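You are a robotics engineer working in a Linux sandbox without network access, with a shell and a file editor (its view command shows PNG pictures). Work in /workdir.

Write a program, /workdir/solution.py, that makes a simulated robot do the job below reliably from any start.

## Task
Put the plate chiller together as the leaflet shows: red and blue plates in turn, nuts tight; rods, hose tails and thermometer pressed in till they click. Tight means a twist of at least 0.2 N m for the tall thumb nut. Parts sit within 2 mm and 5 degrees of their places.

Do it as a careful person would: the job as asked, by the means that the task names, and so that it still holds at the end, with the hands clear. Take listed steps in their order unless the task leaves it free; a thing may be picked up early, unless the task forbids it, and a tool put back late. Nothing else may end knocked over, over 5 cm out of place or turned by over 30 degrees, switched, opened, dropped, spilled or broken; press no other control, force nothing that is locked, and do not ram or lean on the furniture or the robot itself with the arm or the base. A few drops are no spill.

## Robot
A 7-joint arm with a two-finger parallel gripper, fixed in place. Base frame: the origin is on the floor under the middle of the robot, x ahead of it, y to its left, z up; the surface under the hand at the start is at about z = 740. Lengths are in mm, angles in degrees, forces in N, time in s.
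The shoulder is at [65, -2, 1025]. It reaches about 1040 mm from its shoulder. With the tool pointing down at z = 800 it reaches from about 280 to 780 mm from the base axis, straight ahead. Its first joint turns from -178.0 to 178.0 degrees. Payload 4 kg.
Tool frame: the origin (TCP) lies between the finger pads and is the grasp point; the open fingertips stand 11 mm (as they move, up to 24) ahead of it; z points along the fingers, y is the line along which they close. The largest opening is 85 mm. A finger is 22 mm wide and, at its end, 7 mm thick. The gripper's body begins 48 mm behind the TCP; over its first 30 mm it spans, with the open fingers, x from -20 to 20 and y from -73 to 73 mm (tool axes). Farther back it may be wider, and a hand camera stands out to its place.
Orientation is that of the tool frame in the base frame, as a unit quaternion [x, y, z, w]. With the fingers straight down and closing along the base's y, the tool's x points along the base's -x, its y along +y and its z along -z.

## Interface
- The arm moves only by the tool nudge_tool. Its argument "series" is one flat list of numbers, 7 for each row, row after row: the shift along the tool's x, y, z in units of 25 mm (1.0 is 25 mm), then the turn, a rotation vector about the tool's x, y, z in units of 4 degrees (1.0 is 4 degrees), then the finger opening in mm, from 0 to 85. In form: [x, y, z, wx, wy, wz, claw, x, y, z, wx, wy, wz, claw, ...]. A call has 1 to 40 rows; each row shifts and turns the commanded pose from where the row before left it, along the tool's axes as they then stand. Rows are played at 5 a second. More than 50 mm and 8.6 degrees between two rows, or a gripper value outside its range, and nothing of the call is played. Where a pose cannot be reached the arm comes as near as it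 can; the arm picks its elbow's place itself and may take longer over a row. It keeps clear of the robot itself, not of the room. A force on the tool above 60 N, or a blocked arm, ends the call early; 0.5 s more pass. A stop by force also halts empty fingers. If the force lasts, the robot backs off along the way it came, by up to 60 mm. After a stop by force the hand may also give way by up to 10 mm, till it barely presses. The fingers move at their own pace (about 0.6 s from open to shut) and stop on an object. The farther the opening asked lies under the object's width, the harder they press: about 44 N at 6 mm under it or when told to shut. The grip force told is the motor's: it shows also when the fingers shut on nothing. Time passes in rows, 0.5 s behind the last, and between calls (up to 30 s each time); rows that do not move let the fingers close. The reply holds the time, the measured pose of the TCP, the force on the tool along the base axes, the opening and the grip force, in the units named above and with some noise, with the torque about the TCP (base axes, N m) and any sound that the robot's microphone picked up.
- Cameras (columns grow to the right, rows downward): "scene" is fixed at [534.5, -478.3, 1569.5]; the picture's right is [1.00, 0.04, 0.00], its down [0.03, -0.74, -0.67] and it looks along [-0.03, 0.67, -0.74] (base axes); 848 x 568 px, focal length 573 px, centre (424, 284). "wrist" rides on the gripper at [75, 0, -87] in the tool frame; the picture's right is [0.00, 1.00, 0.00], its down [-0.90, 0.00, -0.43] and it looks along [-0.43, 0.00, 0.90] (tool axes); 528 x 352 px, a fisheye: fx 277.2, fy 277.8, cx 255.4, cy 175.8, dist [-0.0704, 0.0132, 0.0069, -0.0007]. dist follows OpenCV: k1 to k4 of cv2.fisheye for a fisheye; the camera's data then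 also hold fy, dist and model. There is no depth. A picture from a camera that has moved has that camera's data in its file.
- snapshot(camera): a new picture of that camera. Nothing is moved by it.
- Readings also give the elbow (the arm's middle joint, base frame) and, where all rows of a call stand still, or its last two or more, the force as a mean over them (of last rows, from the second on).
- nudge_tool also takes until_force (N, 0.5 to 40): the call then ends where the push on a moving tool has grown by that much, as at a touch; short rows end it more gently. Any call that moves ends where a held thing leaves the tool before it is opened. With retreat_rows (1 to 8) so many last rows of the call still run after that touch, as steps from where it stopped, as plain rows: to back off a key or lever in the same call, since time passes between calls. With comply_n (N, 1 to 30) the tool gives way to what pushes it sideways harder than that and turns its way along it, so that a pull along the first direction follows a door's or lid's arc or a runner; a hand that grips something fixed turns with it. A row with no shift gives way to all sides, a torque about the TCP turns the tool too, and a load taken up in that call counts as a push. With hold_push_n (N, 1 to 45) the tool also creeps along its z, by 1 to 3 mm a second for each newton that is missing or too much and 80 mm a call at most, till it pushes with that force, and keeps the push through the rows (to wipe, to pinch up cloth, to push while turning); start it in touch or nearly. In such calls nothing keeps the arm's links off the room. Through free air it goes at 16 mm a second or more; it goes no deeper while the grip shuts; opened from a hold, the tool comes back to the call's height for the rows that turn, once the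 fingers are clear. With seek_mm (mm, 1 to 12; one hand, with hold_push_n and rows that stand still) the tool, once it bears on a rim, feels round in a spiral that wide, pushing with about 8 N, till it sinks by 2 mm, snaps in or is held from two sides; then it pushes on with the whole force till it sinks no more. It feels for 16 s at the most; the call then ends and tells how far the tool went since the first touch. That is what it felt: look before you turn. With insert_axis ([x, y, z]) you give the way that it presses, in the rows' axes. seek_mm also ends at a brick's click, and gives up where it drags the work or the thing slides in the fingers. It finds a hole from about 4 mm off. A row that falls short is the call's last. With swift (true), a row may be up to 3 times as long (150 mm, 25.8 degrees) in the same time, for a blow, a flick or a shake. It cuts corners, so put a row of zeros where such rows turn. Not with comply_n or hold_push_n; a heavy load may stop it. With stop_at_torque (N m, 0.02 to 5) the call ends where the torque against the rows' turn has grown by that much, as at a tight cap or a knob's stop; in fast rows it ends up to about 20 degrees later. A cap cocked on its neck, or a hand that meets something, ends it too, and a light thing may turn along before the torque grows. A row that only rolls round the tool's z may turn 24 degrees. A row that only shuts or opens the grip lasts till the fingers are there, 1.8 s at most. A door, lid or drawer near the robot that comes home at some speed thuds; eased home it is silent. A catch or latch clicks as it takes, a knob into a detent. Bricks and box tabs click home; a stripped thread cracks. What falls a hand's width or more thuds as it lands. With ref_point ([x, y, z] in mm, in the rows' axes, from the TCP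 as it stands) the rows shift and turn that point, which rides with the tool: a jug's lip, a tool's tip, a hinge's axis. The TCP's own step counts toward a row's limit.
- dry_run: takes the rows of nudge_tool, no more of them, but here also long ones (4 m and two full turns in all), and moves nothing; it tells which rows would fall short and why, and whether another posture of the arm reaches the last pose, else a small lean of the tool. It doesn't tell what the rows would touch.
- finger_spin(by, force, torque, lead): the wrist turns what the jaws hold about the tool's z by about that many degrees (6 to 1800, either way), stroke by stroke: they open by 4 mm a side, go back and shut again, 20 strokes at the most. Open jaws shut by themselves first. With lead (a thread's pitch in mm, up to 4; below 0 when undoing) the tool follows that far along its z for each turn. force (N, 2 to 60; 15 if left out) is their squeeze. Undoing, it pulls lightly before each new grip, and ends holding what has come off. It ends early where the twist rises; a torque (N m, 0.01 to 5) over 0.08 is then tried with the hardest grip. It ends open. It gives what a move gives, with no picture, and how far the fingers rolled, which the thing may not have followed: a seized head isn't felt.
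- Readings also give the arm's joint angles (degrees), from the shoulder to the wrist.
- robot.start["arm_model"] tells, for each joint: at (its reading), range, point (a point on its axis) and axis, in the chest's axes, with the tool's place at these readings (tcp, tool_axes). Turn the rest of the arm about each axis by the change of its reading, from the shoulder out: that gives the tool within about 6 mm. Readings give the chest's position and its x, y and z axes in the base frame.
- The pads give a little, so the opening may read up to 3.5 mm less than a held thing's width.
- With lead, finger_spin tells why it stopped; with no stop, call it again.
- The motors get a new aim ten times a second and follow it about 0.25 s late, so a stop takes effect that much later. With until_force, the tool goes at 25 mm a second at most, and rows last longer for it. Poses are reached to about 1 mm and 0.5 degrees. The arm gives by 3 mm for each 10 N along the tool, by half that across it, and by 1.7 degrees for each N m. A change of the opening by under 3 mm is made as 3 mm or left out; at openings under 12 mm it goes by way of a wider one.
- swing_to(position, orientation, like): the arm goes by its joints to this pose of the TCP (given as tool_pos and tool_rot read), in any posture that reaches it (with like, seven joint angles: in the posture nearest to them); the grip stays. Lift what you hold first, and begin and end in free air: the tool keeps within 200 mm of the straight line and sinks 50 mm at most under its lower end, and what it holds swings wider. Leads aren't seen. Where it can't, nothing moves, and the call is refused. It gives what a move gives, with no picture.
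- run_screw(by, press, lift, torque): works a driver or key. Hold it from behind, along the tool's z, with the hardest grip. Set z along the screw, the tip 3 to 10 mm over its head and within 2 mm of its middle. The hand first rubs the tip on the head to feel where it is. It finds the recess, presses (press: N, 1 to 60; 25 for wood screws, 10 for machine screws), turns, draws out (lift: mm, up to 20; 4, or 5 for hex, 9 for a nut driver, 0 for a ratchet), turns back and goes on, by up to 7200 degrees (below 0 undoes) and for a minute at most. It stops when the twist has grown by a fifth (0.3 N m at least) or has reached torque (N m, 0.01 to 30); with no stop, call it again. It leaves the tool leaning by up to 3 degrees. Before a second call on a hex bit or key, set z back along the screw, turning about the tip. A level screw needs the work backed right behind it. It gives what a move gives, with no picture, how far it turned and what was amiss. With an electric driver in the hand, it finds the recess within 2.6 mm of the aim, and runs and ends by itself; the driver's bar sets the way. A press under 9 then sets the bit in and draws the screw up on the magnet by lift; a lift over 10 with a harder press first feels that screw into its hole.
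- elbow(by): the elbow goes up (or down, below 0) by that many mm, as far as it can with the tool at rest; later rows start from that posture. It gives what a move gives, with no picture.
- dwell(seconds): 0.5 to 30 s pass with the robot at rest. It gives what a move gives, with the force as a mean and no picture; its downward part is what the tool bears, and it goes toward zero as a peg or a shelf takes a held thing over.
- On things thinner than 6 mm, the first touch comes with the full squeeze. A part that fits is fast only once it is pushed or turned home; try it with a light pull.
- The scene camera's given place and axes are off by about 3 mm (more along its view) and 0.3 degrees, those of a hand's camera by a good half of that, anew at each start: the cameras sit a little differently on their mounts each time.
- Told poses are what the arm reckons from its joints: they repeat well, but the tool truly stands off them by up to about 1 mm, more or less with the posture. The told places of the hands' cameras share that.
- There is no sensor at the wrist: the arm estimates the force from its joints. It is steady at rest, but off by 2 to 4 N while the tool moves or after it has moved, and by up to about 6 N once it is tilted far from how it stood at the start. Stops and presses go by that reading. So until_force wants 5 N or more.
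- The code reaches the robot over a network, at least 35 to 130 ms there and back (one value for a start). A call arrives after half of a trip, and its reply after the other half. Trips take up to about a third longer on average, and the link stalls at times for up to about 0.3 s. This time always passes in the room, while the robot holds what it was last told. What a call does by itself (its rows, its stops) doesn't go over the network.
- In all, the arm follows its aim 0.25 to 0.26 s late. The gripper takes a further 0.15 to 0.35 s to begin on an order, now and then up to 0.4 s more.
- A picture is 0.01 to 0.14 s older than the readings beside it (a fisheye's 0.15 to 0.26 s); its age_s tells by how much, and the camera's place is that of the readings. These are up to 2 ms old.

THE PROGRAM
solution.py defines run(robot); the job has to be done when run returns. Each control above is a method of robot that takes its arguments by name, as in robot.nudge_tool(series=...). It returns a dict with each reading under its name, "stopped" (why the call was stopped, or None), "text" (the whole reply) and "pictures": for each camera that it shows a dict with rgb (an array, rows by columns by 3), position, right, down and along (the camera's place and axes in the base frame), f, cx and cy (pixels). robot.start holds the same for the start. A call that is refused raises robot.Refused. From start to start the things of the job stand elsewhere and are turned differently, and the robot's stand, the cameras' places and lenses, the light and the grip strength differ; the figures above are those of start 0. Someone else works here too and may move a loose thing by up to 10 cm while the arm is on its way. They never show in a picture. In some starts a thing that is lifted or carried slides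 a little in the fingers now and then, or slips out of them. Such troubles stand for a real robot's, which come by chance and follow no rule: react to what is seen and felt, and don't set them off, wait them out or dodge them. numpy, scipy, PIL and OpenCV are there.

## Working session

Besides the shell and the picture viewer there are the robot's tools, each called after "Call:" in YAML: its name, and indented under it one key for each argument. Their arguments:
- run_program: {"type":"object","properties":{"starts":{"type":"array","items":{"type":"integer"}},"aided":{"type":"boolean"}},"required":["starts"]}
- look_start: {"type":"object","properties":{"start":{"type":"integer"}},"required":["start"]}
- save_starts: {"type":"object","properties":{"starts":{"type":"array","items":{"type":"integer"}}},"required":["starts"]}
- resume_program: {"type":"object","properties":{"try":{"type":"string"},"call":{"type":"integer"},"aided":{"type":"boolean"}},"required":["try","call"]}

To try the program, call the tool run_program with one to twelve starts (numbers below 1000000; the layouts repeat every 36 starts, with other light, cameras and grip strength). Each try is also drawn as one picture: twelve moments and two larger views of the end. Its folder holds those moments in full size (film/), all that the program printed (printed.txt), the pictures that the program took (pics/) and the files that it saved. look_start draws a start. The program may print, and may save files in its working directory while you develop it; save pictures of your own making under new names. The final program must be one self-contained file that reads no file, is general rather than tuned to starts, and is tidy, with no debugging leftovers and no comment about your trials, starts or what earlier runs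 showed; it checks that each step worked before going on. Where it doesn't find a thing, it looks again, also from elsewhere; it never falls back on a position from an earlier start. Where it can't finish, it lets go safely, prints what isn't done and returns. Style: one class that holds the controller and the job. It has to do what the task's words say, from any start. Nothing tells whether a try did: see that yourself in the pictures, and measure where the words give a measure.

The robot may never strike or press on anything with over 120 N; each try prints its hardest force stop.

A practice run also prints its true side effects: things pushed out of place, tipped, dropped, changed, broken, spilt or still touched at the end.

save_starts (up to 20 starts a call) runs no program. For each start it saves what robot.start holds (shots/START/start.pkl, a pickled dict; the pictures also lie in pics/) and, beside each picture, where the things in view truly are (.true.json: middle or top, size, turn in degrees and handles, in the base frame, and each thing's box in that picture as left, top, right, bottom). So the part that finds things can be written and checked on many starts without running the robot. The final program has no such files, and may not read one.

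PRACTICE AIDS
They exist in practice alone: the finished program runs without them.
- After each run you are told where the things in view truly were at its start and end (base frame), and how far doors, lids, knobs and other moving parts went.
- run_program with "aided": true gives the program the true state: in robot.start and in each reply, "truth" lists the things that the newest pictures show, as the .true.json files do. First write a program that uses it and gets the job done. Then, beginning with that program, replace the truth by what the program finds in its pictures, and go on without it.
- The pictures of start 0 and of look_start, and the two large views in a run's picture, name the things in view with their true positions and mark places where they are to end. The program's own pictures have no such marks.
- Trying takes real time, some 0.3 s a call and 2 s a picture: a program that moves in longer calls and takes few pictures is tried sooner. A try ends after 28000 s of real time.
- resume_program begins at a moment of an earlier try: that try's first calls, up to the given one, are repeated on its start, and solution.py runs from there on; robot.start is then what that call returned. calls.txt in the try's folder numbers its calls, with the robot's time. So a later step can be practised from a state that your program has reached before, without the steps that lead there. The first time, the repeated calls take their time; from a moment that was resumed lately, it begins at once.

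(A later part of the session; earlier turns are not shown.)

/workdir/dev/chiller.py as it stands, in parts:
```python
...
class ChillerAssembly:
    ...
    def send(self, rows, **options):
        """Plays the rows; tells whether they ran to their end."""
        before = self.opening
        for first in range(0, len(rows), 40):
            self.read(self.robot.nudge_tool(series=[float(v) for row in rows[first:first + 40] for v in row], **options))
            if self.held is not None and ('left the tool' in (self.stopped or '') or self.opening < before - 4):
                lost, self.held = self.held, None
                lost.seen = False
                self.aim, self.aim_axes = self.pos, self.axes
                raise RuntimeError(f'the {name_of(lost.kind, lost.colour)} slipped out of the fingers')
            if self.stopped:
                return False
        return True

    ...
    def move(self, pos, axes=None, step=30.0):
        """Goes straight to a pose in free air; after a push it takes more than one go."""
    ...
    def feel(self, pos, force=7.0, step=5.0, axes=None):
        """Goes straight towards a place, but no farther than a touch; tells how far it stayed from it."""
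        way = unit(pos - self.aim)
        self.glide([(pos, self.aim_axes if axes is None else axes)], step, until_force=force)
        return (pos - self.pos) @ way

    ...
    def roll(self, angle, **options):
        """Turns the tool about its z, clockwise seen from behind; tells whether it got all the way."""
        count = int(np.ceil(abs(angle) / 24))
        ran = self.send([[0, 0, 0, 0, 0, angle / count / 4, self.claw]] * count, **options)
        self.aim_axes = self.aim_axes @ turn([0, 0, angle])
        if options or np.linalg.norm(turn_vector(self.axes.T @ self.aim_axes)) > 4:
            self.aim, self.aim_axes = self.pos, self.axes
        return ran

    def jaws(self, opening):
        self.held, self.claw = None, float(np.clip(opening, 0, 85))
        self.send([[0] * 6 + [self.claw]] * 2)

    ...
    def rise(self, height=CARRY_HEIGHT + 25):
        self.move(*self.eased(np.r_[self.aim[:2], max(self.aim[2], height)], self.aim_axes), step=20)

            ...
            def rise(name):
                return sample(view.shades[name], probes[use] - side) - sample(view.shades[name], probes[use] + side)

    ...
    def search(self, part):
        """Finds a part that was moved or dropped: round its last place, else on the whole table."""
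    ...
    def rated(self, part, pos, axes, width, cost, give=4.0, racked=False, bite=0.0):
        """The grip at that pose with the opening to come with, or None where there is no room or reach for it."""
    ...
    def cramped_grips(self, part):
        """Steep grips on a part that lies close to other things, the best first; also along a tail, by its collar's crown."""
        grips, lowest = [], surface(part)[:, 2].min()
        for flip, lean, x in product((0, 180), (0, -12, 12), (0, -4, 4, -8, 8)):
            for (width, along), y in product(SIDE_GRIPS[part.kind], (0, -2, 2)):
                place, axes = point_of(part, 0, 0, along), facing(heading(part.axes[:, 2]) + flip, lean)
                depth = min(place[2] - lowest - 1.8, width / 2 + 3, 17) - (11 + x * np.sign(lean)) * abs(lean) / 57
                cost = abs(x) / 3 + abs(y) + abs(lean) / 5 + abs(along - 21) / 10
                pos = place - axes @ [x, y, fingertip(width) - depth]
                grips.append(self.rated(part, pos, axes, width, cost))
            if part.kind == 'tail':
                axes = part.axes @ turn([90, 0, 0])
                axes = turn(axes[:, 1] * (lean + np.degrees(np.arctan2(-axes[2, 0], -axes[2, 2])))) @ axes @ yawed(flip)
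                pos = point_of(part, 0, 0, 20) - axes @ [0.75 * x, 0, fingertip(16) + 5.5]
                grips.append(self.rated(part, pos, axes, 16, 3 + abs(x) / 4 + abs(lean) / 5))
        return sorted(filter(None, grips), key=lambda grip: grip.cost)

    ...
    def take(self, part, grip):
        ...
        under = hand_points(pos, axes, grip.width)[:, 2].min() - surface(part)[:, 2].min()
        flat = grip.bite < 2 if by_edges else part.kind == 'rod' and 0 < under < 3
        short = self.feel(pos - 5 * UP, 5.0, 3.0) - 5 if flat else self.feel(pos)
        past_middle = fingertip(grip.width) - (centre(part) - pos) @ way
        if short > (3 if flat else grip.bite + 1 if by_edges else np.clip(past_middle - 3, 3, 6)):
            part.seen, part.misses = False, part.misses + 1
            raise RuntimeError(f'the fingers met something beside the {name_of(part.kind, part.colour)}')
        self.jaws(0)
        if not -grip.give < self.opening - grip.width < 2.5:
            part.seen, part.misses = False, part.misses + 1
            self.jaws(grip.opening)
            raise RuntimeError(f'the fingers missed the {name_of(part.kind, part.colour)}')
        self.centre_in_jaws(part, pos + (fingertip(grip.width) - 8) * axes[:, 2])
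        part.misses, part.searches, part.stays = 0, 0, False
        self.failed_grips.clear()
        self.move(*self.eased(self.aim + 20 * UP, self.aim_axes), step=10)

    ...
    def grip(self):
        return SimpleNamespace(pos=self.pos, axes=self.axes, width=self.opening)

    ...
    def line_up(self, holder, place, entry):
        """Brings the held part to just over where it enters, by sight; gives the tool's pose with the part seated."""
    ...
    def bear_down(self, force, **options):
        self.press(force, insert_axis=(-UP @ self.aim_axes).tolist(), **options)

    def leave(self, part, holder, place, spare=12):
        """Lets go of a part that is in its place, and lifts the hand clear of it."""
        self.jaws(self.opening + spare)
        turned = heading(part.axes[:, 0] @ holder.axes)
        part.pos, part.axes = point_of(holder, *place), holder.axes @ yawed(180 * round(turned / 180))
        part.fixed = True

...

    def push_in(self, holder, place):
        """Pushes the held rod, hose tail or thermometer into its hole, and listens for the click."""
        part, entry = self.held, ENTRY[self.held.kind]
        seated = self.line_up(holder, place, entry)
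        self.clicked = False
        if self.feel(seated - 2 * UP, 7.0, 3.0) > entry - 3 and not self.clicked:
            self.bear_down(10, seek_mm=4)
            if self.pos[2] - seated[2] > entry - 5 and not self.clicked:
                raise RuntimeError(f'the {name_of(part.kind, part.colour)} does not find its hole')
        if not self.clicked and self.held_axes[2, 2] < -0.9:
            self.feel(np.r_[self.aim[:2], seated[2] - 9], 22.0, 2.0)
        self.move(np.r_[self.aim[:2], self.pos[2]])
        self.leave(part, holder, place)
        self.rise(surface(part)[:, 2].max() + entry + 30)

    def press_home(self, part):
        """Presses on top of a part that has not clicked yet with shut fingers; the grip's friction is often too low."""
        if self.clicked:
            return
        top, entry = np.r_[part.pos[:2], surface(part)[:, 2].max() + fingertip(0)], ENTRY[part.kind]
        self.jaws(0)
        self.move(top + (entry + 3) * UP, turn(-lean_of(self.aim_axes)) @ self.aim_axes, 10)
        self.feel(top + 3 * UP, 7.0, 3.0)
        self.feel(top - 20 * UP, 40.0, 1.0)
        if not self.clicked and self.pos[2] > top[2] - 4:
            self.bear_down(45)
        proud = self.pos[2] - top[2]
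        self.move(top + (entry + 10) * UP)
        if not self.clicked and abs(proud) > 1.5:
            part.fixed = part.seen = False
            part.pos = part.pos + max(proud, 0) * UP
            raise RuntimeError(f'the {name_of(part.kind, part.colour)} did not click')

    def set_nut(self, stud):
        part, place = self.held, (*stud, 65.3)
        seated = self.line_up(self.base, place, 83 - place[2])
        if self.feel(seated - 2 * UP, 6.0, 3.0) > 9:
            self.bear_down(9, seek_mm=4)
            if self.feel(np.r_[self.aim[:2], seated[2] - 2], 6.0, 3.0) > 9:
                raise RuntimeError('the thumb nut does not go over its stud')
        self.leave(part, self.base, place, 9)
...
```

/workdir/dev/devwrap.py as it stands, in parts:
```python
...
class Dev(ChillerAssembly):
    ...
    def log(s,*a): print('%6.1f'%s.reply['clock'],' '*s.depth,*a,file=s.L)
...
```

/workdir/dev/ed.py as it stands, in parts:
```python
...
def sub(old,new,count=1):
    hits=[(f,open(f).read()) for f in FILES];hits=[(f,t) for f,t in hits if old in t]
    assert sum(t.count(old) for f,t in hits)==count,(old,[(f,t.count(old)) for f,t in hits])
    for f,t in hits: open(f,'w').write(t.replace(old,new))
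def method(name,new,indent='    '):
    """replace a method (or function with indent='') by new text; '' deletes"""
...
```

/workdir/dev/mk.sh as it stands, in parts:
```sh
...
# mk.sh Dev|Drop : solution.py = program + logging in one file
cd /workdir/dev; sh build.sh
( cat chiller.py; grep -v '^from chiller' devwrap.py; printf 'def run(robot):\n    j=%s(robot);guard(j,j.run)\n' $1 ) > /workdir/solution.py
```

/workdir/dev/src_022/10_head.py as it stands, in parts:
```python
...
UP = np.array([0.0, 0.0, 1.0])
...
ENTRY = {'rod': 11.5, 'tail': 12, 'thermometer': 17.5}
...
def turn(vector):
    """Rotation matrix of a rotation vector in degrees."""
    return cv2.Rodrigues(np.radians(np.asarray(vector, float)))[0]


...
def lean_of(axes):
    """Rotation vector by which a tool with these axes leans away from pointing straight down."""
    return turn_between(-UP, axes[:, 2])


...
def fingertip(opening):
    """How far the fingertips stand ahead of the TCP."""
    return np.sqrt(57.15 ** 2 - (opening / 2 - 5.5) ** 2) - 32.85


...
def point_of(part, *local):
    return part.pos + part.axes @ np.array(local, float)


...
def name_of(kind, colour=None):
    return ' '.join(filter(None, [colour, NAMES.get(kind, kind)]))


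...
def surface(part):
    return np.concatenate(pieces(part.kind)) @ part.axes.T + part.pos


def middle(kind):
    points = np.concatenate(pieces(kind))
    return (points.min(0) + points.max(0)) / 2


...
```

```bash
cd /workdir; for d in runs/022_* runs/018_* runs/017_* runs/016_*; do l=$(grep -v "travel:\|swing:\|twist" $d/log.txt | sed -n '/install (.thermometer/,$p' | sed -n '/line_up/,$p'); if [ -n "$l" ]; then echo "== $d"; echo "$l" | grep "line_up\|feel:\|press:\|went\|snap\|!!" | head -8 | sed -e 's/ \+/ /g' | cut -c1-110; fi; done | head -230
```

```text
== runs/022_start124
1705.0 line_up: miss [ -1.4 1.6 -21.8]
1706.8 feel: short 11.9 at [562.3 353.8 838.8] e[ 0.1 0.1 11.9] (7.0, 3.0)
1709.4 > [562.1 353.8 829.8] F [1.5, -1.9, 10.0] g 42.9 ['heard: snap']
1709.4 feel: short 9.9 at [562.1 353.8 829.8] e[-0.1 0.1 9.9] (22.0, 2.0)
== runs/022_start125
1678.8 line_up: miss [ -0. -0. -21.6]
1680.5 feel: short 15.6 at [477.7 389.3 851. ] e[ 0.4 0. 15.6] (7.0, 3.0)
1683.9 > [477.7 389. 844.4] F [0.3, 0.0, 1.6] g 43.7 ['the tool went since the first touch: [0.1, -0.2, -6.5]'
1683.9 press: 10 [477.7 389. 844.4] F[0.3, 0.0, 1.6] clicked False
1686.5 feel: short 15.4 at [477.6 389.1 843.8] e[-0.1 0.1 15.4] (22.0, 2.0)
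1695.1 feel: short 1.3 at [471.9 390.4 856.7] e[ 0.4 -0.1 1.3] (7.0, 3.0)
1700.3 > [472. 390.3 851.7] F [-6.2, -7.4, 36.5] g 0.0 ['heard: snap']
1700.3 feel: short 19.3 at [472. 390.3 851.7] e[ 0.5 -0.2 19.3] (40.0, 1.0)
== runs/022_start126
1746.6 line_up: miss [ 0.3 -0.2 -21.1]
1748.5 feel: short 11.7 at [491.6 311.7 843. ] e[-0. 0.3 11.7] (7.0, 3.0)
1751.5 feel: short 14.5 at [491.2 311.6 838.8] e[-0.4 0.2 14.5] (22.0, 2.0)
1759.7 feel: short 1.6 at [495.9 311. 857.4] e[-0.3 0.1 1.6] (7.0, 3.0)
1764.9 > [496.4 311.1 852. ] F [-8.9, -7.0, 34.8] g 0.0 ['heard: snap']
1764.9 feel: short 19.2 at [496.4 311.1 852. ] e[ 0.2 0.2 19.2] (40.0, 1.0)
== runs/022_start127
2019.2 line_up: miss [ -0.2 0. -20.4]
2020.9 feel: short 12.2 at [ 509.1 -155.4 840.4] e[-0.2 0.2 12.2] (7.0, 3.0)
2023.7 feel: short 14.8 at [ 508.8 -155.4 836. ] e[-0.5 0.2 14.8] (22.0, 2.0)
2031.4 feel: short 1.9 at [ 510.7 -159.6 857.3] e[-0.1 -0.3 1.9] (7.0, 3.0)
2035.2 > [ 511.1 -159.9 851.9] F [1.1, -0.7, 1.5] g 0.0 ['heard: snap', 'stopped in row 17: the force on the t
2035.2 feel: short 19.5 at [ 511.1 -159.9 851.9] e[ 0.3 -0.6 19.5] (40.0, 1.0)
== runs/022_start128
1878.1 line_up: miss [ -0.4 0. -21.2]
1879.9 feel: short 15.1 at [ 509.3 -160.1 854.6] e[-0.3 0.2 15.1] (7.0, 3.0)
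1896.9 > [ 508.7 -160.1 854.1] F [7.0, -3.2, 10.5] g 44.1 ['the tool went since the first touch: [-0.5, 0.0, -
1896.9 press: 10 [ 508.7 -160.1 854.1] F[7.0, -3.2, 10.5] clicked False
1896.9 !! push_in the thermometer does not find its hole [ 508.7 -160.1 854.1] [-15.5 33.9 6.6 98.3 -5.2 46.6 
1903.0 line_up: miss [ -0.3 0.6 -21.3]
1904.9 feel: short 14.5 at [ 508.7 -159.8 854.1] e[-0.1 0.7 14.5] (7.0, 3.0)
1921.9 > [ 514.3 -161.9 852.5] F [8.4, -0.7, 7.5] g 44.1 ['the tool went since the first touch: [5.5, -1.8, -1
== runs/022_start129
1690.1 line_up: miss [ -0.1 -0. -20.7]
1691.9 feel: short 14.4 at [513.5 308.9 852.5] e[-0.1 -0.4 14.4] (7.0, 3.0)
1694.7 feel: short 13.1 at [513.6 309.1 844.2] e[-0. -0.2 13.1] (22.0, 2.0)
1704.1 feel: short 1.6 at [514.9 308.6 857.2] e[-0.2 -0.2 1.6] (7.0, 3.0)
1709.3 > [514.8 308.7 852. ] F [-8.2, -6.6, 33.9] g 0.0 ['heard: snap']
1709.3 feel: short 19.4 at [514.8 308.7 852. ] e[-0.3 -0.1 19.4] (40.0, 1.0)
== runs/022_start130
1682.3 line_up: miss [ 0.2 0.5 -22.2]
1684.2 feel: short 15.3 at [439.3 425.7 853.7] e[ 0.9 0.8 15.3] (7.0, 3.0)
1701.4 > [437.6 424.7 851.8] F [6.6, -2.7, 9.2] g 43.2 ['the tool went since the first touch: [-1.6, -0.8, -1.
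1701.4 press: 10 [437.6 424.7 851.8] F[6.6, -2.7, 9.2] clicked False
1704.3 > [438.3 425. 840.7] F [0.7, -1.0, -5.3] g 43.2 ['heard: snap', 'stopped in row 11: touch']
1704.3 feel: short 9.3 at [438.3 425. 840.7] e[0.7 0.3 9.3] (22.0, 2.0)
== runs/022_start131
1867.9 line_up: miss [ 0.7 -1.1 -20.6]
1869.8 feel: short 14.4 at [613.7 206.1 841. ] e[-0.3 -0.9 14.4] (7.0, 3.0)
1872.6 feel: short 12.8 at [614.9 206.6 832.4] e[ 0.9 -0.4 12.8] (22.0, 2.0)
1882.4 feel: short 1.3 at [618.3 208.4 857. ] e[-0.4 -0.4 1.3] (7.0, 3.0)
1887.5 > [619.1 208.9 852.3] F [-8.7, -1.1, 30.6] g 0.0 ['heard: snap']
1887.5 feel: short 19.6 at [619.1 208.9 852.3] e[ 0.4 0.1 19.6] (40.0, 1.0)
== runs/022_start132
1880.3 line_up: miss [ 0.4 0.1 -22.2]
1882.2 feel: short 15.8 at [526.9 277.2 841.9] e[ 1.7 0.5 15.8] (7.0, 3.0)
1890.2 > [527.2 277.5 835.1] F [2.3, -0.5, 2.6] g 42.8 ['the tool went since the first touch: [0.5, 0.4, -6.5]
1890.2 press: 10 [527.2 277.5 835.1] F[2.3, -0.5, 2.6] clicked False
1892.5 feel: short 15.3 at [527.1 277.6 834.4] e[-0.1 0.1 15.3] (22.0, 2.0)
1900.4 feel: short 2.0 at [522.3 278.1 857.7] e[0.3 0. 2. ] (7.0, 3.0)
1905.6 > [522.1 278.1 852.5] F [-9.4, -7.3, 36.9] g 0.0 ['heard: snap']
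1905.6 feel: short 19.8 at [522.1 278.1 852.5] e[ 0.1 0. 19.8] (40.0, 1.0)
== runs/022_start133
1751.8 line_up: miss [ -0.1 -0.6 -20.8]
1753.6 feel: short 15.7 at [505. 286.1 844.1] e[-0.2 -0.4 15.7] (7.0, 3.0)
1770.6 > [505.6 285.5 842.6] F [1.9, 4.7, 2.7] g 43.2 ['the tool went since the first touch: [0.4, -0.9, -1.2]
1770.6 press: 10 [505.6 285.5 842.6] F[1.9, 4.7, 2.7] clicked False
1773.4 feel: short 15.6 at [505.3 285.4 837. ] e[-0.3 -0.1 15.6] (22.0, 2.0)
1781.3 feel: short 1.5 at [507.3 285.1 857.1] e[-0.6 0.6 1.5] (7.0, 3.0)
1786.2 > [507.6 285.6 851.8] F [-1.6, 0.5, 1.8] g 0.0 ['heard: snap', 'stopped in row 22: the force on the too
1786.2 feel: short 19.2 at [507.6 285.6 851.8] e[-0.3 1.1 19.2] (40.0, 1.0)
== runs/022_start135
1658.9 line_up: miss [ -0.2 0. -22.3]
1660.9 feel: short 10.9 at [469.3 319.6 842.5] e[-0.9 -0.2 10.9] (7.0, 3.0)
1663.2 feel: short 12.4 at [469.1 319.4 837. ] e[-1.1 -0.4 12.4] (22.0, 2.0)
1672.0 feel: short 1.6 at [471.7 320.1 857.4] e[0.1 0.6 1.6] (7.0, 3.0)
1677.1 > [471.7 320.2 851.6] F [-7.7, -5.4, 32.4] g 0.0 ['heard: snap']
1677.1 feel: short 18.8 at [471.7 320.2 851.6] e[ 0.1 0.7 18.8] (40.0, 1.0)
== runs/018_start59
1848.8 line_up: miss [ 0.3 0.7 -21.8]
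1850.7 feel: short 15.2 at [615.3 206.3 854. ] e[ 0.4 1.5 15.2] (7.0, 3.0)
1857.4 > [614.8 206.6 848. ] F [-0.5, -2.7, 1.8] g 43.5 ['the tool went since the first touch: [-0.4, 0.4, -5.
1857.4 press: 10 [614.8 206.6 848. ] F[-0.5, -2.7, 1.8] clicked False
1859.8 feel: short 14.3 at [616.3 206.9 846.1] e[ 1.5 0.3 14.3] (22.0, 2.0)
1869.3 feel: short 1.8 at [619.7 205.8 857.1] e[ 0. -0.2 1.8] (7.0, 3.0)
1874.5 > [619.7 205.6 852.1] F [-9.8, -6.0, 30.0] g 0.0 ['heard: snap']
1874.5 feel: short 19.8 at [619.7 205.6 852.1] e[ 0. -0.4 19.8] (40.0, 1.0)
== runs/018_start65
1741.0 line_up: miss [ -0.7 0.1 -21.3]
1742.8 feel: short 13.9 at [ 281.2 -438.7 843.3] e[ 1.8 0. 13.9] (7.0, 3.0)
1745.8 feel: short 13.6 at [ 280.9 -438.6 836. ] e[ 1.5 0.1 13.6] (22.0, 2.0)
1753.1 feel: short 1.2 at [ 281. -438.5 856.7] e[1.1 0.7 1.2] (7.0, 3.0)
1758.3 > [ 281.3 -439. 851.7] F [-5.2, 9.1, 37.6] g 0.0 ['heard: snap']
1758.3 feel: short 19.2 at [ 281.3 -439. 851.7] e[ 1.4 0.2 19.2] (40.0, 1.0)
== runs/018_start66
1995.9 line_up: miss [ 0.6 0.9 -21.2]
1997.8 feel: short 14.4 at [473.7 456.6 842.4] e[ 0.5 0.5 14.4] (7.0, 3.0)
2000.8 > [473.6 456.6 829.9] F [1.1, 1.0, 2.3] g 42.9 ['heard: snap', 'stopped in row 11: touch']
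2000.8 feel: short 8.9 at [473.6 456.6 829.9] e[0.4 0.5 8.9] (22.0, 2.0)
== runs/018_start67
1725.8 line_up: miss [ 0. 0.8 -22.2]
1727.7 feel: short 14.3 at [534.6 317.2 850. ] e[-0.8 0.8 14.3] (7.0, 3.0)
1730.8 feel: short 13.9 at [534.9 317.2 842.6] e[-0.5 0.8 13.9] (22.0, 2.0)
1737.9 feel: short 1.5 at [535.5 317.8 856.7] e[-0.2 0.2 1.5] (7.0, 3.0)
1743.1 > [536.3 318.2 851.5] F [-7.2, -6.1, 30.7] g 0.0 ['heard: snap']
1743.1 feel: short 19.3 at [536.3 318.2 851.5] e[ 0.6 0.6 19.3] (40.0, 1.0)
== runs/018_start78
1926.0 line_up: miss [ 0.3 0.7 -20.2]
1927.8 feel: short 15.1 at [486.1 393.7 843.6] e[ 0.1 0.3 15.1] (7.0, 3.0)
1936.7 > [485.6 392.9 842.6] F [0.6, 2.6, 3.2] g 42.8 ['the tool went since the first touch: [-0.5, -0.7, -0.4
1936.7 press: 10 [485.6 392.9 842.6] F[0.6, 2.6, 3.2] clicked False
1939.7 feel: short 14.4 at [485.9 393. 835.9] e[ 0.3 0.1 14.4] (22.0, 2.0)
1947.5 feel: short 1.7 at [486.1 397.1 857.1] e[ 0.2 -0.4 1.7] (7.0, 3.0)
1952.6 > [486.1 397.3 852.1] F [-5.9, -7.1, 32.2] g 0.0 ['heard: snap']
1952.6 feel: short 19.7 at [486.1 397.3 852.1] e[ 0.2 -0.2 19.7] (40.0, 1.0)
== runs/018_start93
1941.2 line_up: miss [ -0.7 -0.2 -21.6]
1943.1 feel: short 14.4 at [516. 310.7 854.1] e[-0.3 1.3 14.4] (7.0, 3.0)
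1946.3 feel: short 13.8 at [516.6 310.9 846.5] e[ 0.3 1.5 13.8] (22.0, 2.0)
1954.0 feel: short 2.4 at [515.5 310.8 857.7] e[-0.2 0.9 2.4] (7.0, 3.0)
1959.8 > [515.5 310.8 852.2] F [-10.1, -6.7, 35.1] g 0.0 ['heard: snap']
1959.8 feel: short 19.9 at [515.5 310.8 852.2] e[-0.2 0.9 19.9] (40.0, 1.0)
```

```bash
cd /workdir; cat dev/src/40_look.py
```

```text
    # ---- Looking about

    def look(self):
        self.read(self.robot.dwell(seconds=0.5))
        return self.develop(self.robot.snapshot(camera='wrist')['pictures']['wrist'], self.pos, self.axes, self.opening)

    def look_at(self, place, twist=0, distance=220.0, aside=0.0):
        """A picture of the place from above, with the camera's side turned about that far from outwards."""
        azimuth = heading(place - self.shoulder)
        leaflets = [part for part in self.parts if part.kind == 'leaflet']
        for farther, turned, lean in sorted(product((0, 60, 120), range(-135, 136, 45), (0, 15, 30, 45)),
                                            key=lambda way: way[0] + abs(way[1] - twist) + 2 * way[2]):
            axes = facing(azimuth + turned, lean)
            eye = place - axes @ ((distance + farther) * np.array([-0.24, 0, 0.97]) + [0, aside, 0])
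            pos = self.within_reach(eye - axes @ CAMERA_AT, axes)
            if (np.linalg.norm(pos + axes @ CAMERA_AT - eye) < 50 and self.workable(pos, axes) is not None
                    and self.room(pos, axes, 85, self.load()) > 20 and pos[2] > TABLE + 90
                    and all(gap(np.linspace(place, eye, 80), leaflet).min() > 5 for leaflet in leaflets)):
                self.travel(pos, axes, None if self.held else 85)
                return self.look()
        raise RuntimeError('there is no free view of the place')

    def sector(self):
        """The directions from the arm's column between which the scene camera shows the green table."""
        view = self.robot.start['pictures']['scene']
        angles, radii = np.meshgrid(np.arange(-170, 171.0), np.arange(250, 800, 10.0))
        points = self.shoulder * [1, 1, 0] + np.stack([radii * np.cos(np.radians(angles)), radii * np.sin(np.radians(angles)),
                                                       np.full_like(radii, TABLE)], -1)
        x, y, z = np.moveaxis((points - view['position']) @ np.array([view['right'], view['down'], view['along']]).T, -1, 0)
        pixels = np.stack([x, y], -1) * view['f'] / np.maximum(z, 1e-3)[..., None] + [view['cx'], view['cy']]
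        red, green, blue = (sample(cv2.blur(view['rgb'][..., i].astype(np.float32), (3, 3)), pixels) for i in range(3))
        table = cv2.erode(np.uint8((green > 1.12 * red) & (green > 1.03 * blue) & (green > 30)), np.ones((3, 3))) > 0
        return np.percentile(angles[table], [1, 99]) if table.sum() > 500 else np.array([-80.0, 80.0])

    def overview(self, shift=0.0):
        """Pictures of the whole table from high up, in an outer and an inner arc."""
        low, high = self.table_sector
        views = []
        for out, height, lean, angles in ((630, 1180, 28, np.linspace(high - 18, low + 18, 4)),
                                          (400, 1150, 18, np.linspace(low + 28, high - 28, 3))):
            for angle in angles + shift:
                axes = facing(angle, lean)
                pos = self.shoulder * [1, 1, 0] + yawed(angle) @ [out, 0, height] - axes @ CAMERA_AT
                if self.table_outline is None and not views:
                    self.swing(pos, axes)
                self.travel(pos, axes, None if self.held else 85)
                views.append(self.look())
        return views

    def survey(self):
        """Finds the leaflet and the kit, and how the wrist camera sits on its mount."""
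        self.table_sector = self.sector()
        self.base = self.block = self.cover = None
        views = self.overview()
        self.find_table(views)
        leaflet = self.find_leaflet(views)
        self.parts = [leaflet, thing('foot', leaflet.pos, yawed(heading(leaflet.axes[:, 0])))]
        for shift in (12, -12, None):
            if self.cover is None and not self.take_stock(views, KIT[:1]):
                views += self.calibrate()
            missing = self.take_stock(views)
            if not missing or shift is None:
                break
            views += self.overview(shift)
        if missing:
            print('Not seen so far:', ', '.join(missing))
        if self.base is None or self.cover is None:
            raise RuntimeError('the base or the pressure plate is not to be seen')

    def take_stock(self, views, kit=KIT):
        """Adds the parts of the kit that are not known yet; tells which are still missing."""
        missing = []
        for kind, colour, count in kit:
            def lacking():
                return count - sum(part.kind == kind and part.colour == colour for part in self.parts)

            self.parts += self.in_block(kind, views)[:lacking()]
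            for rests in (RESTS.get(kind)[:1], RESTS[kind]):
                if lacking():
                    self.parts += self.find(kind, colour, views, self.table_window(), lacking(), rests,
                                            RACK_TOP if kind == 'plate' else TABLE)
            if lacking():
                missing.append(name_of(kind, colour))
            elif kind in ('base', 'block', 'cover'):
                setattr(self, kind, next(part for part in self.parts if part.kind == kind))
        self.parts = [part for part in self.parts if part.kind != 'rack']
        for colour in SOCKETS:
            plates = [part for part in self.parts if part.kind == 'plate' and part.colour == colour]
            if plates:
                ends = max(product(plates, plates), key=lambda pair: level_distance(pair[0].pos, pair[1].pos))
                self.parts.append(resting('rack', (ends[0].pos + ends[1].pos) / 2, plates[0].axes, TABLE, colour))
        return missing

    def in_block(self, kind, views):
        """The rods or the thermometer that stand in holes of the block and are not known yet, best first."""
        found = [thing(kind, point_of(self.block, *hole), self.block.axes) for hole in BLOCK_HOLES.get(kind, []) if self.block]
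        for part in found:
            near = self.views_of(centre(part), views)
            if near:
                self.fit(part, near, (1.5, 1.5, 0, 0, 0, 0) if kind == 'rod' else (4, 4, 1, 2, 2, 0))
        return sorted((part for part in found if part.match > LEAST_MATCH[kind] and not self.is_known(part)),
                      key=lambda part: -part.match)

    def calibrate(self):
        """Looks at the pressure plate from three sides; what the views disagree on is the camera's offset."""
        for _ in range(3):
            views = [self.look_at(self.cover.pos, twist, distance) for twist, distance in ((-90, 215), (0, 280), (90, 215))]
            mount = self.mount
            if self.fit(self.cover, views, reach=(8, 6, 4, 3, 2, 2), calibrate=True) > 0.5:
                return views
            self.mount = mount
            self.search(self.cover)
        raise RuntimeError('the views of the pressure plate do not agree')

    def confirm(self, part, view, riders=()):
        """Sharpens the place of the part and its riders from a new picture, if it is still about where it was."""
        before, best = copy(part), copy(part)
        small = part.kind not in BOXES
        doubt = (3, 3, 0, 0, 0, 0 if small and abs(part.axes[2, 2]) > 0.99 else 1 if riders else 4)
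        starts = [(0 * UP, (5, 3, 2, 2)), (0 * UP, (10, 7, 4, 3, 2, 2))]
        starts += [(3.5 * yawed(angle)[:, 0], (5, 3, 2, 2)) for angle in range(0, 360, 90) if small]
        best.match = least = LEAST_MATCH[part.kind] * (0.85 if part.kind in ('nut', 'thermometer') else 1)
        for shift, reach in starts:
            if best.match < (0.55 if small else 0.45):
                self.carry_along(part, thing(part.kind, before.pos + shift, before.axes), riders)
                match = self.fit(part, [view], doubt, reach, [self.held] if self.held else [], riders)
                if match > best.match and np.linalg.norm(part.pos - before.pos) < (9 if small else 7):
                    best = copy(part)
        self.carry_along(part, best, riders)
        part.match = best.match
        return best.match > least

    def search(self, part):
        """Finds a part that was moved or dropped: round its last place, else on the whole table."""
        place, aside = np.r_[centre(part)[:2], TABLE + 15], (0, 1, -1)[part.searches % 3]
        self.parts = [other for other in self.parts if other is not part]
        try:
            views = self.views_round(place, (45 * aside - 70, 45 * aside + 70), 290)
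            leads = self.find_anywhere(part, views, around(place, 230))
            if leads and leads[0].score > 0.35 and not part.searches and level_distance(centre(leads[0]), place) < 60:
                finds = leads[:1]
            else:
                finds = self.follow_up(part, [lead for lead in leads if lead.score > 0.12], aside)
            if not any(map(is_certain, finds)):
                views += self.overview(8 * aside)
                leads = [lead for lead in self.find_anywhere(part, views, self.table_window())
                         if all(level_distance(centre(lead), centre(find)) > 40 for find in finds)]
                finds += self.follow_up(part, leads, aside)
            if not finds:
                raise RuntimeError(f'a {name_of(part.kind, part.colour)} is not to be seen')
            found = max(finds, key=lambda find: find.score)
            for other in self.parts:
                if other.kind == found.kind == 'plate' and not other.fixed and gap(centre(found), other) < 0:
                    other.pos, other.axes, other.seen = part.pos, part.axes, False
            part.stays = part.searches > 0 and found.match > 0.4 and np.linalg.norm(found.pos - part.pos) < 5
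            lift = 0 if found.axes[2, 2] > 0.97 else np.clip(self.contact(found)[1], 0, 3)
            part.kind, part.pos, part.axes = found.kind, found.pos + lift * UP, found.axes
            part.match, part.seen = found.match, True
        finally:
            part.searches += 1
            self.parts.append(part)

    def follow_up(self, part, leads, aside):
        """Looks at the best leads from close by, till one is certain; gives what is found at them."""
        finds, large = [], part.kind in BOXES
        for lead in leads[:2]:
            if not any(map(is_certain, finds)):
                views = self.views_round(centre(lead), (-100, 45 * aside, 100), 250 if large else 205 - 20 * aside)
                close = self.find_anywhere(part, views, around(centre(lead), 130 if large else 70), [lead])
                finds += [find for find in close[:1] if find.score > 0.1]
        return finds

    def views_round(self, place, twists, distance):
        """Pictures of a place from several sides, as far as the camera gets there."""
        views = []
        for twist in twists:
            try:
                views.append(self.look_at(place, twist, distance))
            except RuntimeError:
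                self.back_off()
        return views

    def find_anywhere(self, part, views, window, leads=()):
        """Finds of a lost part, the best first; a plate whose gasket does not show may lie upside down."""
        for holder in [other for other in self.parts if other.kind in ('block', 'rack')]:
            self.refind(holder, views)
        found = []
        for kind in PLATES if part.kind in PLATES else [part.kind]:
            if not any(map(is_certain, found)):
                sought = thing(kind, part.pos, part.axes, part.colour)
                sought.searches = part.searches
                found += [find for find in self.find_lost(sought, views, window, [lead for lead in leads if lead.kind == kind])
                          if all(level_distance(find.pos, other.pos) > 50 or other.score < 0.15 for other in found)]
        return spaced(found, lambda find: -find.score)

    def find_lost(self, part, views, window, leads):
        """Finds of a part on the table or a rack, in a hole, or anyhow on other things; the best first."""
        kind, colour = part.kind, part.colour
        odd = [self.unexplained(view, part) for view in views]
        found = self.find(kind, colour, views, window, 2) + self.in_block(kind, views)
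        found += self.find(kind, colour, views, window, 2, support=RACK_TOP, covering=[]) if kind == 'plate' else []
        trials = [copy(trial) for trial in [*found, *leads]]
        if self.seat is not None and self.seat.kind == kind:
            trials += [thing(kind, self.seat.pos + rise * UP, self.seat.axes, colour) for rise in (0, 6)]
        for place in self.blots(part, odd, window):
            near = self.views_of(np.r_[place, TABLE + 40], odd, 4)
            trials += self.hunt(part, near, place) if near else []
        for trial in found:
            trial.match *= 1.2
        found = self.ranked(found + self.fitting(trials, views), odd)
        for stage in range(3 if leads else 1):
            if found and kind not in BOXES and found[0].match < 0.55:
                found = self.ranked(found + self.fitting(self.tumbled(found[0], stage + 3 * part.searches), views), odd)
        return found

    def fitting(self, trials, views):
        """Those of the poses, at any height and slant, whose lines can be brought onto the pictures'."""
        for trial in trials:
            near, trial.match = self.views_of(centre(trial), views, 4), 0.0
            if near and self.fit(trial, near, (6, 6, 8, 10, 10, 10), (8, 5, 3) if trial.kind in BOXES else (5, 3)):
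                self.fit(trial, near, (2, 2, 3, 4, 4, 4), (3, 2, 2))
        return [trial for trial in trials if trial.match > 0.8 * LEAST_MATCH[trial.kind]]

    def ranked(self, finds, views):
        """The best find at each place, by its lines, its tint and how it rests; the best first."""
        for find in finds:
            find.score = find.match * self.stands_out(find, views) / max(1, max(self.contact(find)) / 3)
        return spaced([find for find in finds if find.score > 0.05 and not self.is_known(find)], lambda find: -find.score)

    def tumbled(self, part, seed):
        """The part turned at random about its middle, to tilts like those at which it can lie."""
        random, trials = np.random.default_rng(seed), []
        for yaw in np.arange(0, 360, 9) + random.uniform(0, 9):
            axes = yawed(yaw) @ turn([0, random.choice([tilt for tilt, _ in RESTS[part.kind] if tilt % 180])
                                      + random.normal(0, 8), 0])
            trials.append(thing(part.kind, random.normal(centre(part), 3) - axes @ middle(part.kind), axes, part.colour))
        return trials

    def refind(self, holder, views):
        """Sharpens where the block or a rack lies, and looks round for a block that is not there any more."""
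        near, parts, now = self.views_of(centre(holder), views), self.parts, copy(holder)
        riders = [part for part in parts if holder is self.block and part.kind in BLOCK_HOLES and part.axes[2, 2] > 0.97
                  and gap(part.pos + UP, holder) < 0]
        self.parts = [part for part in parts if not any(part is other for other in [holder] + riders)]
        if near and self.fit(now, near, (6, 6, 0, 0, 0, 3), (8, 5, 3, 2)) < 0.6 and holder is self.block:
            leaflets = [part for part in parts if part.kind == 'leaflet']
            for block in self.find('block', None, views, around(holder.pos, 230), covering=leaflets):
                now = block if block.match > max(0.55, now.match + 0.1) else now
        self.parts = parts
        if near and now.match > 0.4:
            self.carry_along(holder, now, riders)

    def carry_along(self, holder, now, riders):
        """Moves the holder to its new pose, and what rides on it likewise."""
        rotation, origin = turn(turn_vector(now.axes @ holder.axes.T)), holder.pos
        for part in [holder] + [rider for rider in riders if rider is not holder]:
            part.pos, part.axes = now.pos + rotation @ (part.pos - origin), rotation @ part.axes

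    def sight_chiller(self, view):
        """Sharpens where the chiller stands; if it is not there any more, finds it again and tells so."""
        riders = [part for part in self.parts if part.fixed]
        showing = [part for part in riders if part.kind in ('cover', 'nut')]
        before, back = copy(self.base), (self.aim, self.aim_axes, self.claw)
        if self.confirm(self.base, view, showing):
            now = copy(self.base)
            self.carry_along(self.base, before, showing)
            self.carry_along(self.base, now, riders)
            return True
        views = [self.look_at(before.pos, 0, 330, aside) for aside in (-120, 120)]
        self.carry_along(self.base, self.find_chiller(views, riders), riders)
        if level_distance(self.base.pos, before.pos) > 3 or angle_between(self.base.axes[:, 0], before.axes[:, 0]) > 2:
            return False
        self.travel(*back)
        return True

    def find_chiller(self, views, riders):
        """Where the base stands, with all that is on it already."""
        before, found = copy(self.base), []
        covering = [part for part in self.parts if part.kind == 'leaflet']
        for score, place, yaw in self.candidates('base', None, views, around(before.pos, 280), covering, 3,
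                                                 RESTS['base'][0], TABLE):
            trial = thing('base', np.r_[place, TABLE], before.axes @ yawed(wrap(yaw - heading(before.axes[:, 0]), 180)))
            self.carry_along(self.base, trial, riders)
            if self.fit(self.base, views) > LEAST_MATCH['base']:
                found.append((score * self.base.match, copy(self.base)))
            self.carry_along(self.base, trial, [])
            self.carry_along(self.base, before, riders)
        if not found:
            raise RuntimeError('the base is not to be seen')
        return max(found, key=lambda find: find[0])[1]

    def sight_cover(self):
        """Measures from two sides how the pressure plate lies on the stack."""
        views = [self.look_at(self.cover.pos, twist, 200) for twist in (-90, 90)]
        if self.sight_chiller(views[0]):
            self.fit(self.base, views, (2, 2, 0, 0, 0, 1), riders=[self.cover])
            self.fit(self.base, views, (1, 1, 0, 0, 0, 1))
            self.fit(self.cover, views, (1.5, 1.5, 2, 0, 0, 1))

    def sight_hold(self, view):
        """Measures how the part sits in the fingers, where it may have slid down and then swung round their tips."""
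        def fitted(slide, swung):
            rotation = turn(swung * self.axes[:, 1])
            trial = thing(part.kind, tips + rotation @ (taken - slide * UP - tips), rotation @ axes, part.colour)
            self.fit(trial, [view], (1, 1, 2, 4, 4, 0) if swung else HOLD_DOUBT[part.kind])
            trial.score = trial.match - 0.002 * slide - 0.15 * bool(swung)
            return trial

        part, tips = self.held, self.pos + (fingertip(self.opening) - 4) * self.axes[:, 2]
        taken, axes = self.pos + self.axes @ self.first_hold[0], self.axes @ self.first_hold[1]
        best = max((fitted(slide, 0) for slide in range(0, 22, 3)), key=lambda trial: trial.score)
        if part.kind not in BOXES and (best.score < 0.25 or np.linalg.norm(best.pos - taken) > 9):
            best = max([best] + [fitted(*way) for way in product(range(9, 22, 3), (-28, -14, 14, 28))],
                       key=lambda trial: trial.score)
        part.match = best.match
        if best.score > 0.2:
            part.pos, part.axes = best.pos, best.axes
            self.hold(part)
```

```bash
cd /workdir; cat > /tmp/ins.py <<'E'
import re,glob,collections
res=collections.defaultdict(list)
for f in sorted(glob.glob('/workdir/runs/02[012]_*/log.txt')+glob.glob('/workdir/runs/018_*/log.txt')):
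    kind=None;cur=None
    for l in open(f):
        m=re.search(r"install \('(\w+)'",l)
        if m: kind=m.group(1)
        if kind not in('rod','tail','thermometer','nut','cover'): continue
        if 'line_up: miss' in l:
            cur=[f.split('/')[3][:3]+'_'+f.split('/')[3][9:]];res[kind].append(cur);continue
        if cur is None: continue
        if 'install: done' in l or 'search' in l or ' take ' in l: cur=None;continue
        m=re.search(r'feel: short (\S+) .*\((\S+), ',l)
        if m: cur.append('%s@%s'%(m.group(1),m.group(2)[:-2]))
        m=re.search(r'first touch: (\[.*?\])',l)
        if m: cur.append('SEEK'+m.group(1).replace(' ',''))
        if 'snap' in l: cur.append('*')
        if '!!' in l: cur.append('!!'+' '.join(l.split('!!')[1].split('[')[0].split()[-4:]))
import numpy as np
for k,v in res.items():
    first=[float(c[1].split('@')[0]) for c in v if len(c)>1 and '@' in c[1]]
    print('=====',k,len(v),'first touch hist',np.histogram(first,np.arange(-2,22))[0].tolist())
    if k in('rod','tail'):
        s22=[float(x.split('@')[0]) for c in v for x in c if x.endswith('@22')]
        print('22N hist',np.histogram(s22,np.arange(-2,22))[0].tolist())
    if k!='thermometer':
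      for c in v:
        if any('SEEK' in x or '!!' in x for x in c): print(' '.join(c))
E
python3 /tmp/ins.py | cut -c1-170
```

```text
===== rod 102 first touch hist [0, 0, 0, 0, 0, 74, 6, 0, 0, 10, 0, 0, 0, 0, 0, 9, 0, 0, 0, 0, 0, 0, 0]
22N hist [0, 0, 0, 0, 0, 0, 0, 0, 0, 0, 0, 82, 1, 0, 2, 8, 0, 0, 0, 0, 0, 0, 0]
018_65 13.6@7 SEEK[2.4,-0.5,-9.9] * 9.5@22
018_66 13.7@7 SEEK[0.1,-2.2,-11.1] *
020_3 13.5@7 SEEK[-3.9,-3.4,-11.3] *
020_6 13.7@7 SEEK[0.3,-3.1,-10.1] * 9.2@22
021_11 13.3@7 SEEK[-0.7,-2.8,-10.3] * 9.1@22
021_11 13.4@7 SEEK[-0.1,-2.0,-11.2] *
021_6 13.2@7 SEEK[-0.3,-0.7,-1.3] *
022_127 13.4@7 SEEK[-4.6,1.1,-11.6] *
022_134 7.3@7 1.7@7 23.5@40 !!rod did not click
022_134 7.0@7 13.1@22 1.6@7 23.3@40 !!rod did not click
022_134 7.3@7 12.9@22 1.3@7 23.1@40 !!rod did not click
022_134 13.4@7 SEEK[3.3,1.6,-6.6] 13.4@22 1.0@7 22.4@40 !!rod did not click
022_134 7.1@7 13.2@22 1.4@7 22.6@40 !!rod did not click
022_134 7.3@7 12.8@22 1.6@7 22.9@40 !!rod did not click
022_134 7.2@7 13.1@22 1.5@7 23.3@40 !!rod did not click
022_134 7.6@7 13.1@22 1.5@7 23.1@40 !!rod did not click
022_134 7.4@7 13.1@22 1.4@7 23.1@40 !!rod did not click
022_134 7.2@7 13.2@22 1.5@7 22.9@40 !!rod did not click
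022_134 7.0@7 13.2@22 1.4@7 24.2@40 !!rod did not click
===== cover 23 first touch hist [0, 0, 0, 0, 0, 0, 0, 0, 0, 0, 0, 0, 0, 0, 0, 0, 0, 0, 0, 0, 0, 0, 0]
===== nut 91 first touch hist [0, 0, 0, 45, 39, 1, 1, 1, 0, 1, 0, 1, 0, 0, 0, 0, 0, 0, 0, 0, 0, 1, 0]
018_51 19.4@6 SEEK[-2.2,-0.6,-17.8] 1.5@6
018_51 9.4@6 SEEK[0.0,-0.1,-0.3] 1.2@6
018_90 21.9@6 SEEK[2.3,3.8,-14.4] 7.5@6 !!sit on its stud
===== tail 84 first touch hist [0, 9, 22, 41, 10, 0, 0, 1, 0, 0, 0, 0, 0, 1, 0, 0, 0, 0, 0, 0, 0, 0, 0]
22N hist [0, 0, 0, 0, 0, 0, 0, 9, 7, 24, 37, 6, 0, 0, 1, 0, 0, 0, 0, 0, 0, 0, 0]
018_67 11.3@7 SEEK[-2.4,-1.4,-0.3] * 6.6@22
018_71 2.3@7 9.1@22 0.2@7 17.4@40 * !!where it was sent
018_85 0.9@7 7.7@22 -1.0@7 17.5@40 * !!where it was sent
===== thermometer 19 first touch hist [0, 0, 0, 0, 0, 0, 0, 0, 0, 0, 0, 0, 1, 2, 1, 1, 7, 7, 0, 0, 0, 0, 0]
```

```bash
cd /workdir; cat > /tmp/e.py <<'E'
import sys; sys.path.insert(0,'/workdir/dev')
from ed import *
sub("count = int(np.ceil(abs(angle) / 24))","count = int(max(1, np.ceil(abs(angle) / 24)))")
sub("self.opening < before - 4)","self.opening < 0.6 * before)")
method('push_in','''    def push_in(self, holder, place):
        """Pushes the held rod, hose tail or thermometer into its hole, and listens for the click."""
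        part, entry = self.held, ENTRY[self.held.kind]
        seated = self.line_up(holder, place, entry)
        self.clicked = False
        if self.feel(seated - 2 * UP, 7.0, 3.0) > entry - 1 and not self.clicked:
            self.bear_down(10, seek_mm=4)
        if not self.clicked and self.pos[2] - seated[2] < entry - 2 and self.held_axes[2, 2] < -0.9:
            self.feel(np.r_[self.aim[:2], seated[2] - 9], 22.0, 2.0)
        if not self.clicked and self.pos[2] - seated[2] > 0.55 * entry:
            raise RuntimeError(f'the {name_of(part.kind, part.colour)} does not find its hole')
        self.move(np.r_[self.aim[:2], self.pos[2]])
        self.leave(part, holder, place)
        self.rise(surface(part)[:, 2].max() + entry + 30)
''')
method('press_home','''    def press_home(self, part):
        """Presses on top of a part that has not clicked yet with shut fingers; the grip's friction is often too low."""
        if self.clicked:
            return
        top, entry = np.r_[part.pos[:2], surface(part)[:, 2].max() + fingertip(0)], ENTRY[part.kind]
        self.jaws(0)
        self.move(top + (entry + 3) * UP, turn(-lean_of(self.aim_axes)) @ self.aim_axes, 10)
        self.feel(top + 3 * UP, 7.0, 3.0)
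        for force in (25.0, 40.0):
            if not self.clicked:
                self.feel(top - 20 * UP, force, 1.0)
        if not self.clicked and self.pos[2] > top[2] - 4:
            self.bear_down(45)
        proud = self.pos[2] - top[2]
        self.move(top + (entry + 10) * UP)
        if self.clicked or abs(proud) < 1.5:
            return
        part.fixed = part.seen = False
        part.pos = part.pos + max(proud, 0) * UP
        if part.kind == 'rod' and 0 < proud < 6.5:
            part.pos, part.axes = point_of(part, *2 * middle('rod')), part.axes @ turn([180, 0, 0])
            part.seen = part.stays = True
            raise RuntimeError('the guide rod stands upside down')
        raise RuntimeError(f'the {name_of(part.kind, part.colour)} did not click')
''')
sub("""        if not -grip.give < self.opening - grip.width < 2.5:
""","""        if not grip.width - grip.give < self.opening < (20.5 if part.kind == 'tail' and grip.width < 18 else grip.width + 2.5):
""")
sub("grips.append(self.rated(part, pos, axes, 16, 3 + abs(x) / 4 + abs(lean) / 5))","grips.append(self.rated(part, pos, axes, 16, 5 + 4 * part.misses + abs(x) / 4 + abs(lean) / 5))")
E
python3 /tmp/e.py; sh dev/build.sh; cat dev/ed.py dev/mk.sh dev/build.sh; grep -n "proud\|press:\|feel: short.*40.0" runs/022_start134/log.txt | head; sed -n 300,393p dev/src/10_head.py
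```

```text
"""small editing helpers for the source pieces"""
import glob,re
FILES=sorted(glob.glob('/workdir/dev/src/*.py'))
def sub(old,new,count=1):
    hits=[(f,open(f).read()) for f in FILES];hits=[(f,t) for f,t in hits if old in t]
    assert sum(t.count(old) for f,t in hits)==count,(old,[(f,t.count(old)) for f,t in hits])
    for f,t in hits: open(f,'w').write(t.replace(old,new))
def method(name,new,indent='    '):
    """replace a method (or function with indent='') by new text; '' deletes"""
    for f in FILES:
        t=open(f).read();m=re.search(r'^%sdef %s\(.*?(?=^\n*(%s\S|\S)|\Z)'%(indent,name,indent),t,re.S|re.M)
        if m:
            s=m.start();rest=t[s:].split('\n');n=1
            while n<len(rest) and (rest[n]=='' or rest[n].startswith(indent+' ')): n+=1
            while rest[n-1]=='': n-=1
            tail=rest[n:]
            if not new.strip():
                while tail and tail[0]=='' and len(tail)>1: tail=tail[1:]
            open(f,'w').write(t[:s]+(new.strip('\n')+'\n' if new.strip() else '')+'\n'.join(tail));return
    raise KeyError(name)
#!/bin/sh
# mk.sh Dev|Drop : solution.py = program + logging in one file
cd /workdir/dev; sh build.sh
( cat chiller.py; grep -v '^from chiller' devwrap.py; printf 'def run(robot):\n    j=%s(robot);guard(j,j.run)\n' $1 ) > /workdir/solution.py
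#!/bin/sh
cat /workdir/dev/src/*.py > /workdir/dev/chiller.py
100: 231.7    feel: short 23.5 at [410.  411.9 846. ] e[ 4.4  8.9 23.5] (40.0, 1.0)
101: 233.8    press: 45 [412.9 414.4 845.3] F[3.0, 6.7, 43.6] clicked False
140: 368.2    feel: short 23.3 at [411.1 409.3 845.8] e[ 5.9  6.3 23.3] (40.0, 1.0)
141: 370.3    press: 45 [413.  411.1 845.3] F[1.7, 2.1, 45.2] clicked False
187: 538.8    feel: short 23.1 at [411.2 409.7 845.6] e[ 6.   6.6 23.1] (40.0, 1.0)
188: 541.0    press: 45 [413.4 412.7 844.7] F[2.3, 2.6, 44.4] clicked False
228: 677.5    press: 10 [407.9 405.  811.9] F[-0.1, 1.8, -0.2] clicked False
232: 691.5    feel: short 22.4 at [410.7 409.6 844.9] e[ 5.4  6.7 22.4] (40.0, 1.0)
233: 693.6    press: 45 [411.2 410.3 844.7] F[-0.1, 0.2, 43.6] clicked False
275: 845.9    feel: short 22.6 at [412.5 412.8 845.1] e[ 7.4  9.8 22.6] (40.0, 1.0)
    tone = np.log(cv2.GaussianBlur(rgb.astype(np.float32), (0, 0), 0.7) + 8)
    u, v = tone[..., 0] - tone[..., 1] - table[0], tone[..., 2] - tone[..., 1] - table[1]
    solid = np.clip((np.hypot(u, v) - 0.03) / 0.11, 0, 1)
    maps = {'red': (u + 1.2 * np.minimum(v - 0.1, 0) - 0.22) / 0.4, 'blue': (v - u - 0.1) / 0.4,
            'wood': np.minimum(-0.02 - v, u - 0.1) / 0.1, 'brass': np.minimum(-0.2 - v, 0.3 - abs(u - 0.35)) / 0.15,
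            'table': 1 - solid, 'grey': np.minimum(solid, 2 - np.hypot(u - 0.14, v - 0.13) / 0.09)}
    maps = {name: np.clip(value, 0, 1).astype(np.float32) for name, value in maps.items()}
    light = np.exp(tone.mean(-1) - table[2])
    maps.update(light=light, dark=-light, redness=np.float32(u + np.minimum(v, 0)), blueness=np.float32(v - u),
                u=np.float32(u), v=np.float32(v))
    return maps


def outline(part, eye):
    """The part's lines that face the eye, in its own frame: points, directions, shade and whether it is a cord."""
    eye = (eye - part.pos) @ part.axes
    lines = []

    def straight(a, b, shade='any', cord=False):
        a, b = np.array(a, float), np.array(b, float)
        count = int(np.clip(np.linalg.norm(b - a) / 3, 2, 24))
        lines.append((a + np.outer((np.arange(count) + 0.5) / count, b - a), np.tile(unit(b - a), (count, 1)), shade, cord))

    def ring(x, y, z, radius, shade='any', cord=False):
        points = circle_points(x, y, z, radius, int(np.clip(2.5 * radius, 16, 40)))
        lines.append((points, np.cross(UP, points - [x, y, z]) / radius * np.sign(eye[2] - z), shade, cord))

    if part.kind == 'plate':
        side = 1 if part.colour == 'red' else -1
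        loop = [(turned * x, turned * side * y, 3.5) for turned in (1, -1) for x, y in GASKET]
        for a, b in zip(loop, np.roll(loop, -1, 0)):
            straight(a, b, part.colour + 'ness', True)
        for x in (-1, 1):
            ring(64 * x, -14.5 * x * side, 3.5, 9, part.colour + 'ness', True)
    elif part.kind == 'leaflet':
        corners = [(-213, 0, 200), (-213, 0, 0), (213, 0, 0), (213, 0, 200)]
        for a, b in zip(corners, corners[1:]):
            straight(a, b)
    else:
        for x, y, a, b, low, high in BOXES.get(part.kind, []):
            corners = np.array([(x - a, y - b), (x + a, y - b), (x + a, y + b), (x - a, y + b)], float)
            for start, end in zip(corners, np.roll(corners, -1, 0)):
                near = (eye[:2] - start) @ [end[1] - start[1], start[0] - end[0]] > 0
                z = low if near and part.kind != 'base' else high
                straight((*start, z), (*end, z))
                outer = gap(lines[-1][0] * [1, 1, 0] + (low + high) / 2 * UP, thing(part.kind, 0, np.eye(3))) > -0.1
                lines[-1] = (lines[-1][0][outer], lines[-1][1][outer], 'any', False)
    for x, y, low, high, radius in ROUNDS.get(part.kind, []) if part.kind != 'cover' else []:
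        spread = np.degrees(np.arccos(min(1, radius / level_distance(eye, (x, y)))))
        for side in (-spread, spread):
            flank = [x, y, 0] + yawed(heading(eye - [x, y, 0]) + side) @ [radius, 0, 0]
            straight(flank + low * UP, flank + high * UP)
        for z in {'base': [], 'rod': {0, 75} & {low, high}, 'thermometer': {low, high} if low else []}.get(part.kind, [low, high]):
            ring(x, y, z, radius)
    for circle in CIRCLES.get(part.kind, []):
        ring(*circle)
    return lines


@lru_cache(None)
def probes(kind, colour):
    """Points from a part's middle: where its tint shows, just beside that, and on its surface."""
    part, body = thing(kind, 0, np.eye(3), colour), np.concatenate(pieces(kind))
    cloud = np.random.default_rng(0).uniform(body.min(0) - 10, body.max(0) + 10, (6000, 3))
    if kind == 'back':
        cloud[:, 2] = middle(kind)[2]
    if kind == 'plate':
        inside = np.concatenate([line[0] for line in outline(part, UP)])[::2]
    elif kind == 'cover':
        inside = np.concatenate([circle_points(x, y, z, 9, 16) for x, y in SOCKETS['red'] for z in (18, 24)])
    else:
        inside = cloud[gap(cloud, part) < 0]
    away = cdist(cloud, inside).min(1) if kind in BOXES else gap(cloud, part) + 3
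    beside = cloud[(away > 6) & (away < 11)]
    return [points - middle(kind) for points in (inside[:90], beside[:90], body[::1 + len(body) // 90])]


def stencil(part, cell):
    """Weights, seen from above, that score a shade inside the part's footprint against the rim around it."""
    half = int((np.abs(surface(part)[:, :2]).max() + 14) / cell)

    def drawn(points):
        return np.int32(np.round(16 * ((points @ part.axes.T + part.pos)[:, :2] / cell + half)))

    inside = np.zeros((2 * half + 1,) * 2, np.uint8)
    if part.kind == 'plate':
        for points, *_ in outline(part, part.pos + UP):
            cv2.polylines(inside, [drawn(points)], False, 1, max(1, round(4 / cell)), shift=4)
    else:
        for points in pieces(part.kind)[part.kind == 'thermometer':]:
            cv2.fillConvexPoly(inside, cv2.convexHull(drawn(points)), 1, shift=4)
    away = cv2.distanceTransform(1 - inside, cv2.DIST_L2, 3) * cell
    rim = (away > 2.5) & (away < 10)
    return np.float32(inside / inside.sum() - rim / rim.sum())
```

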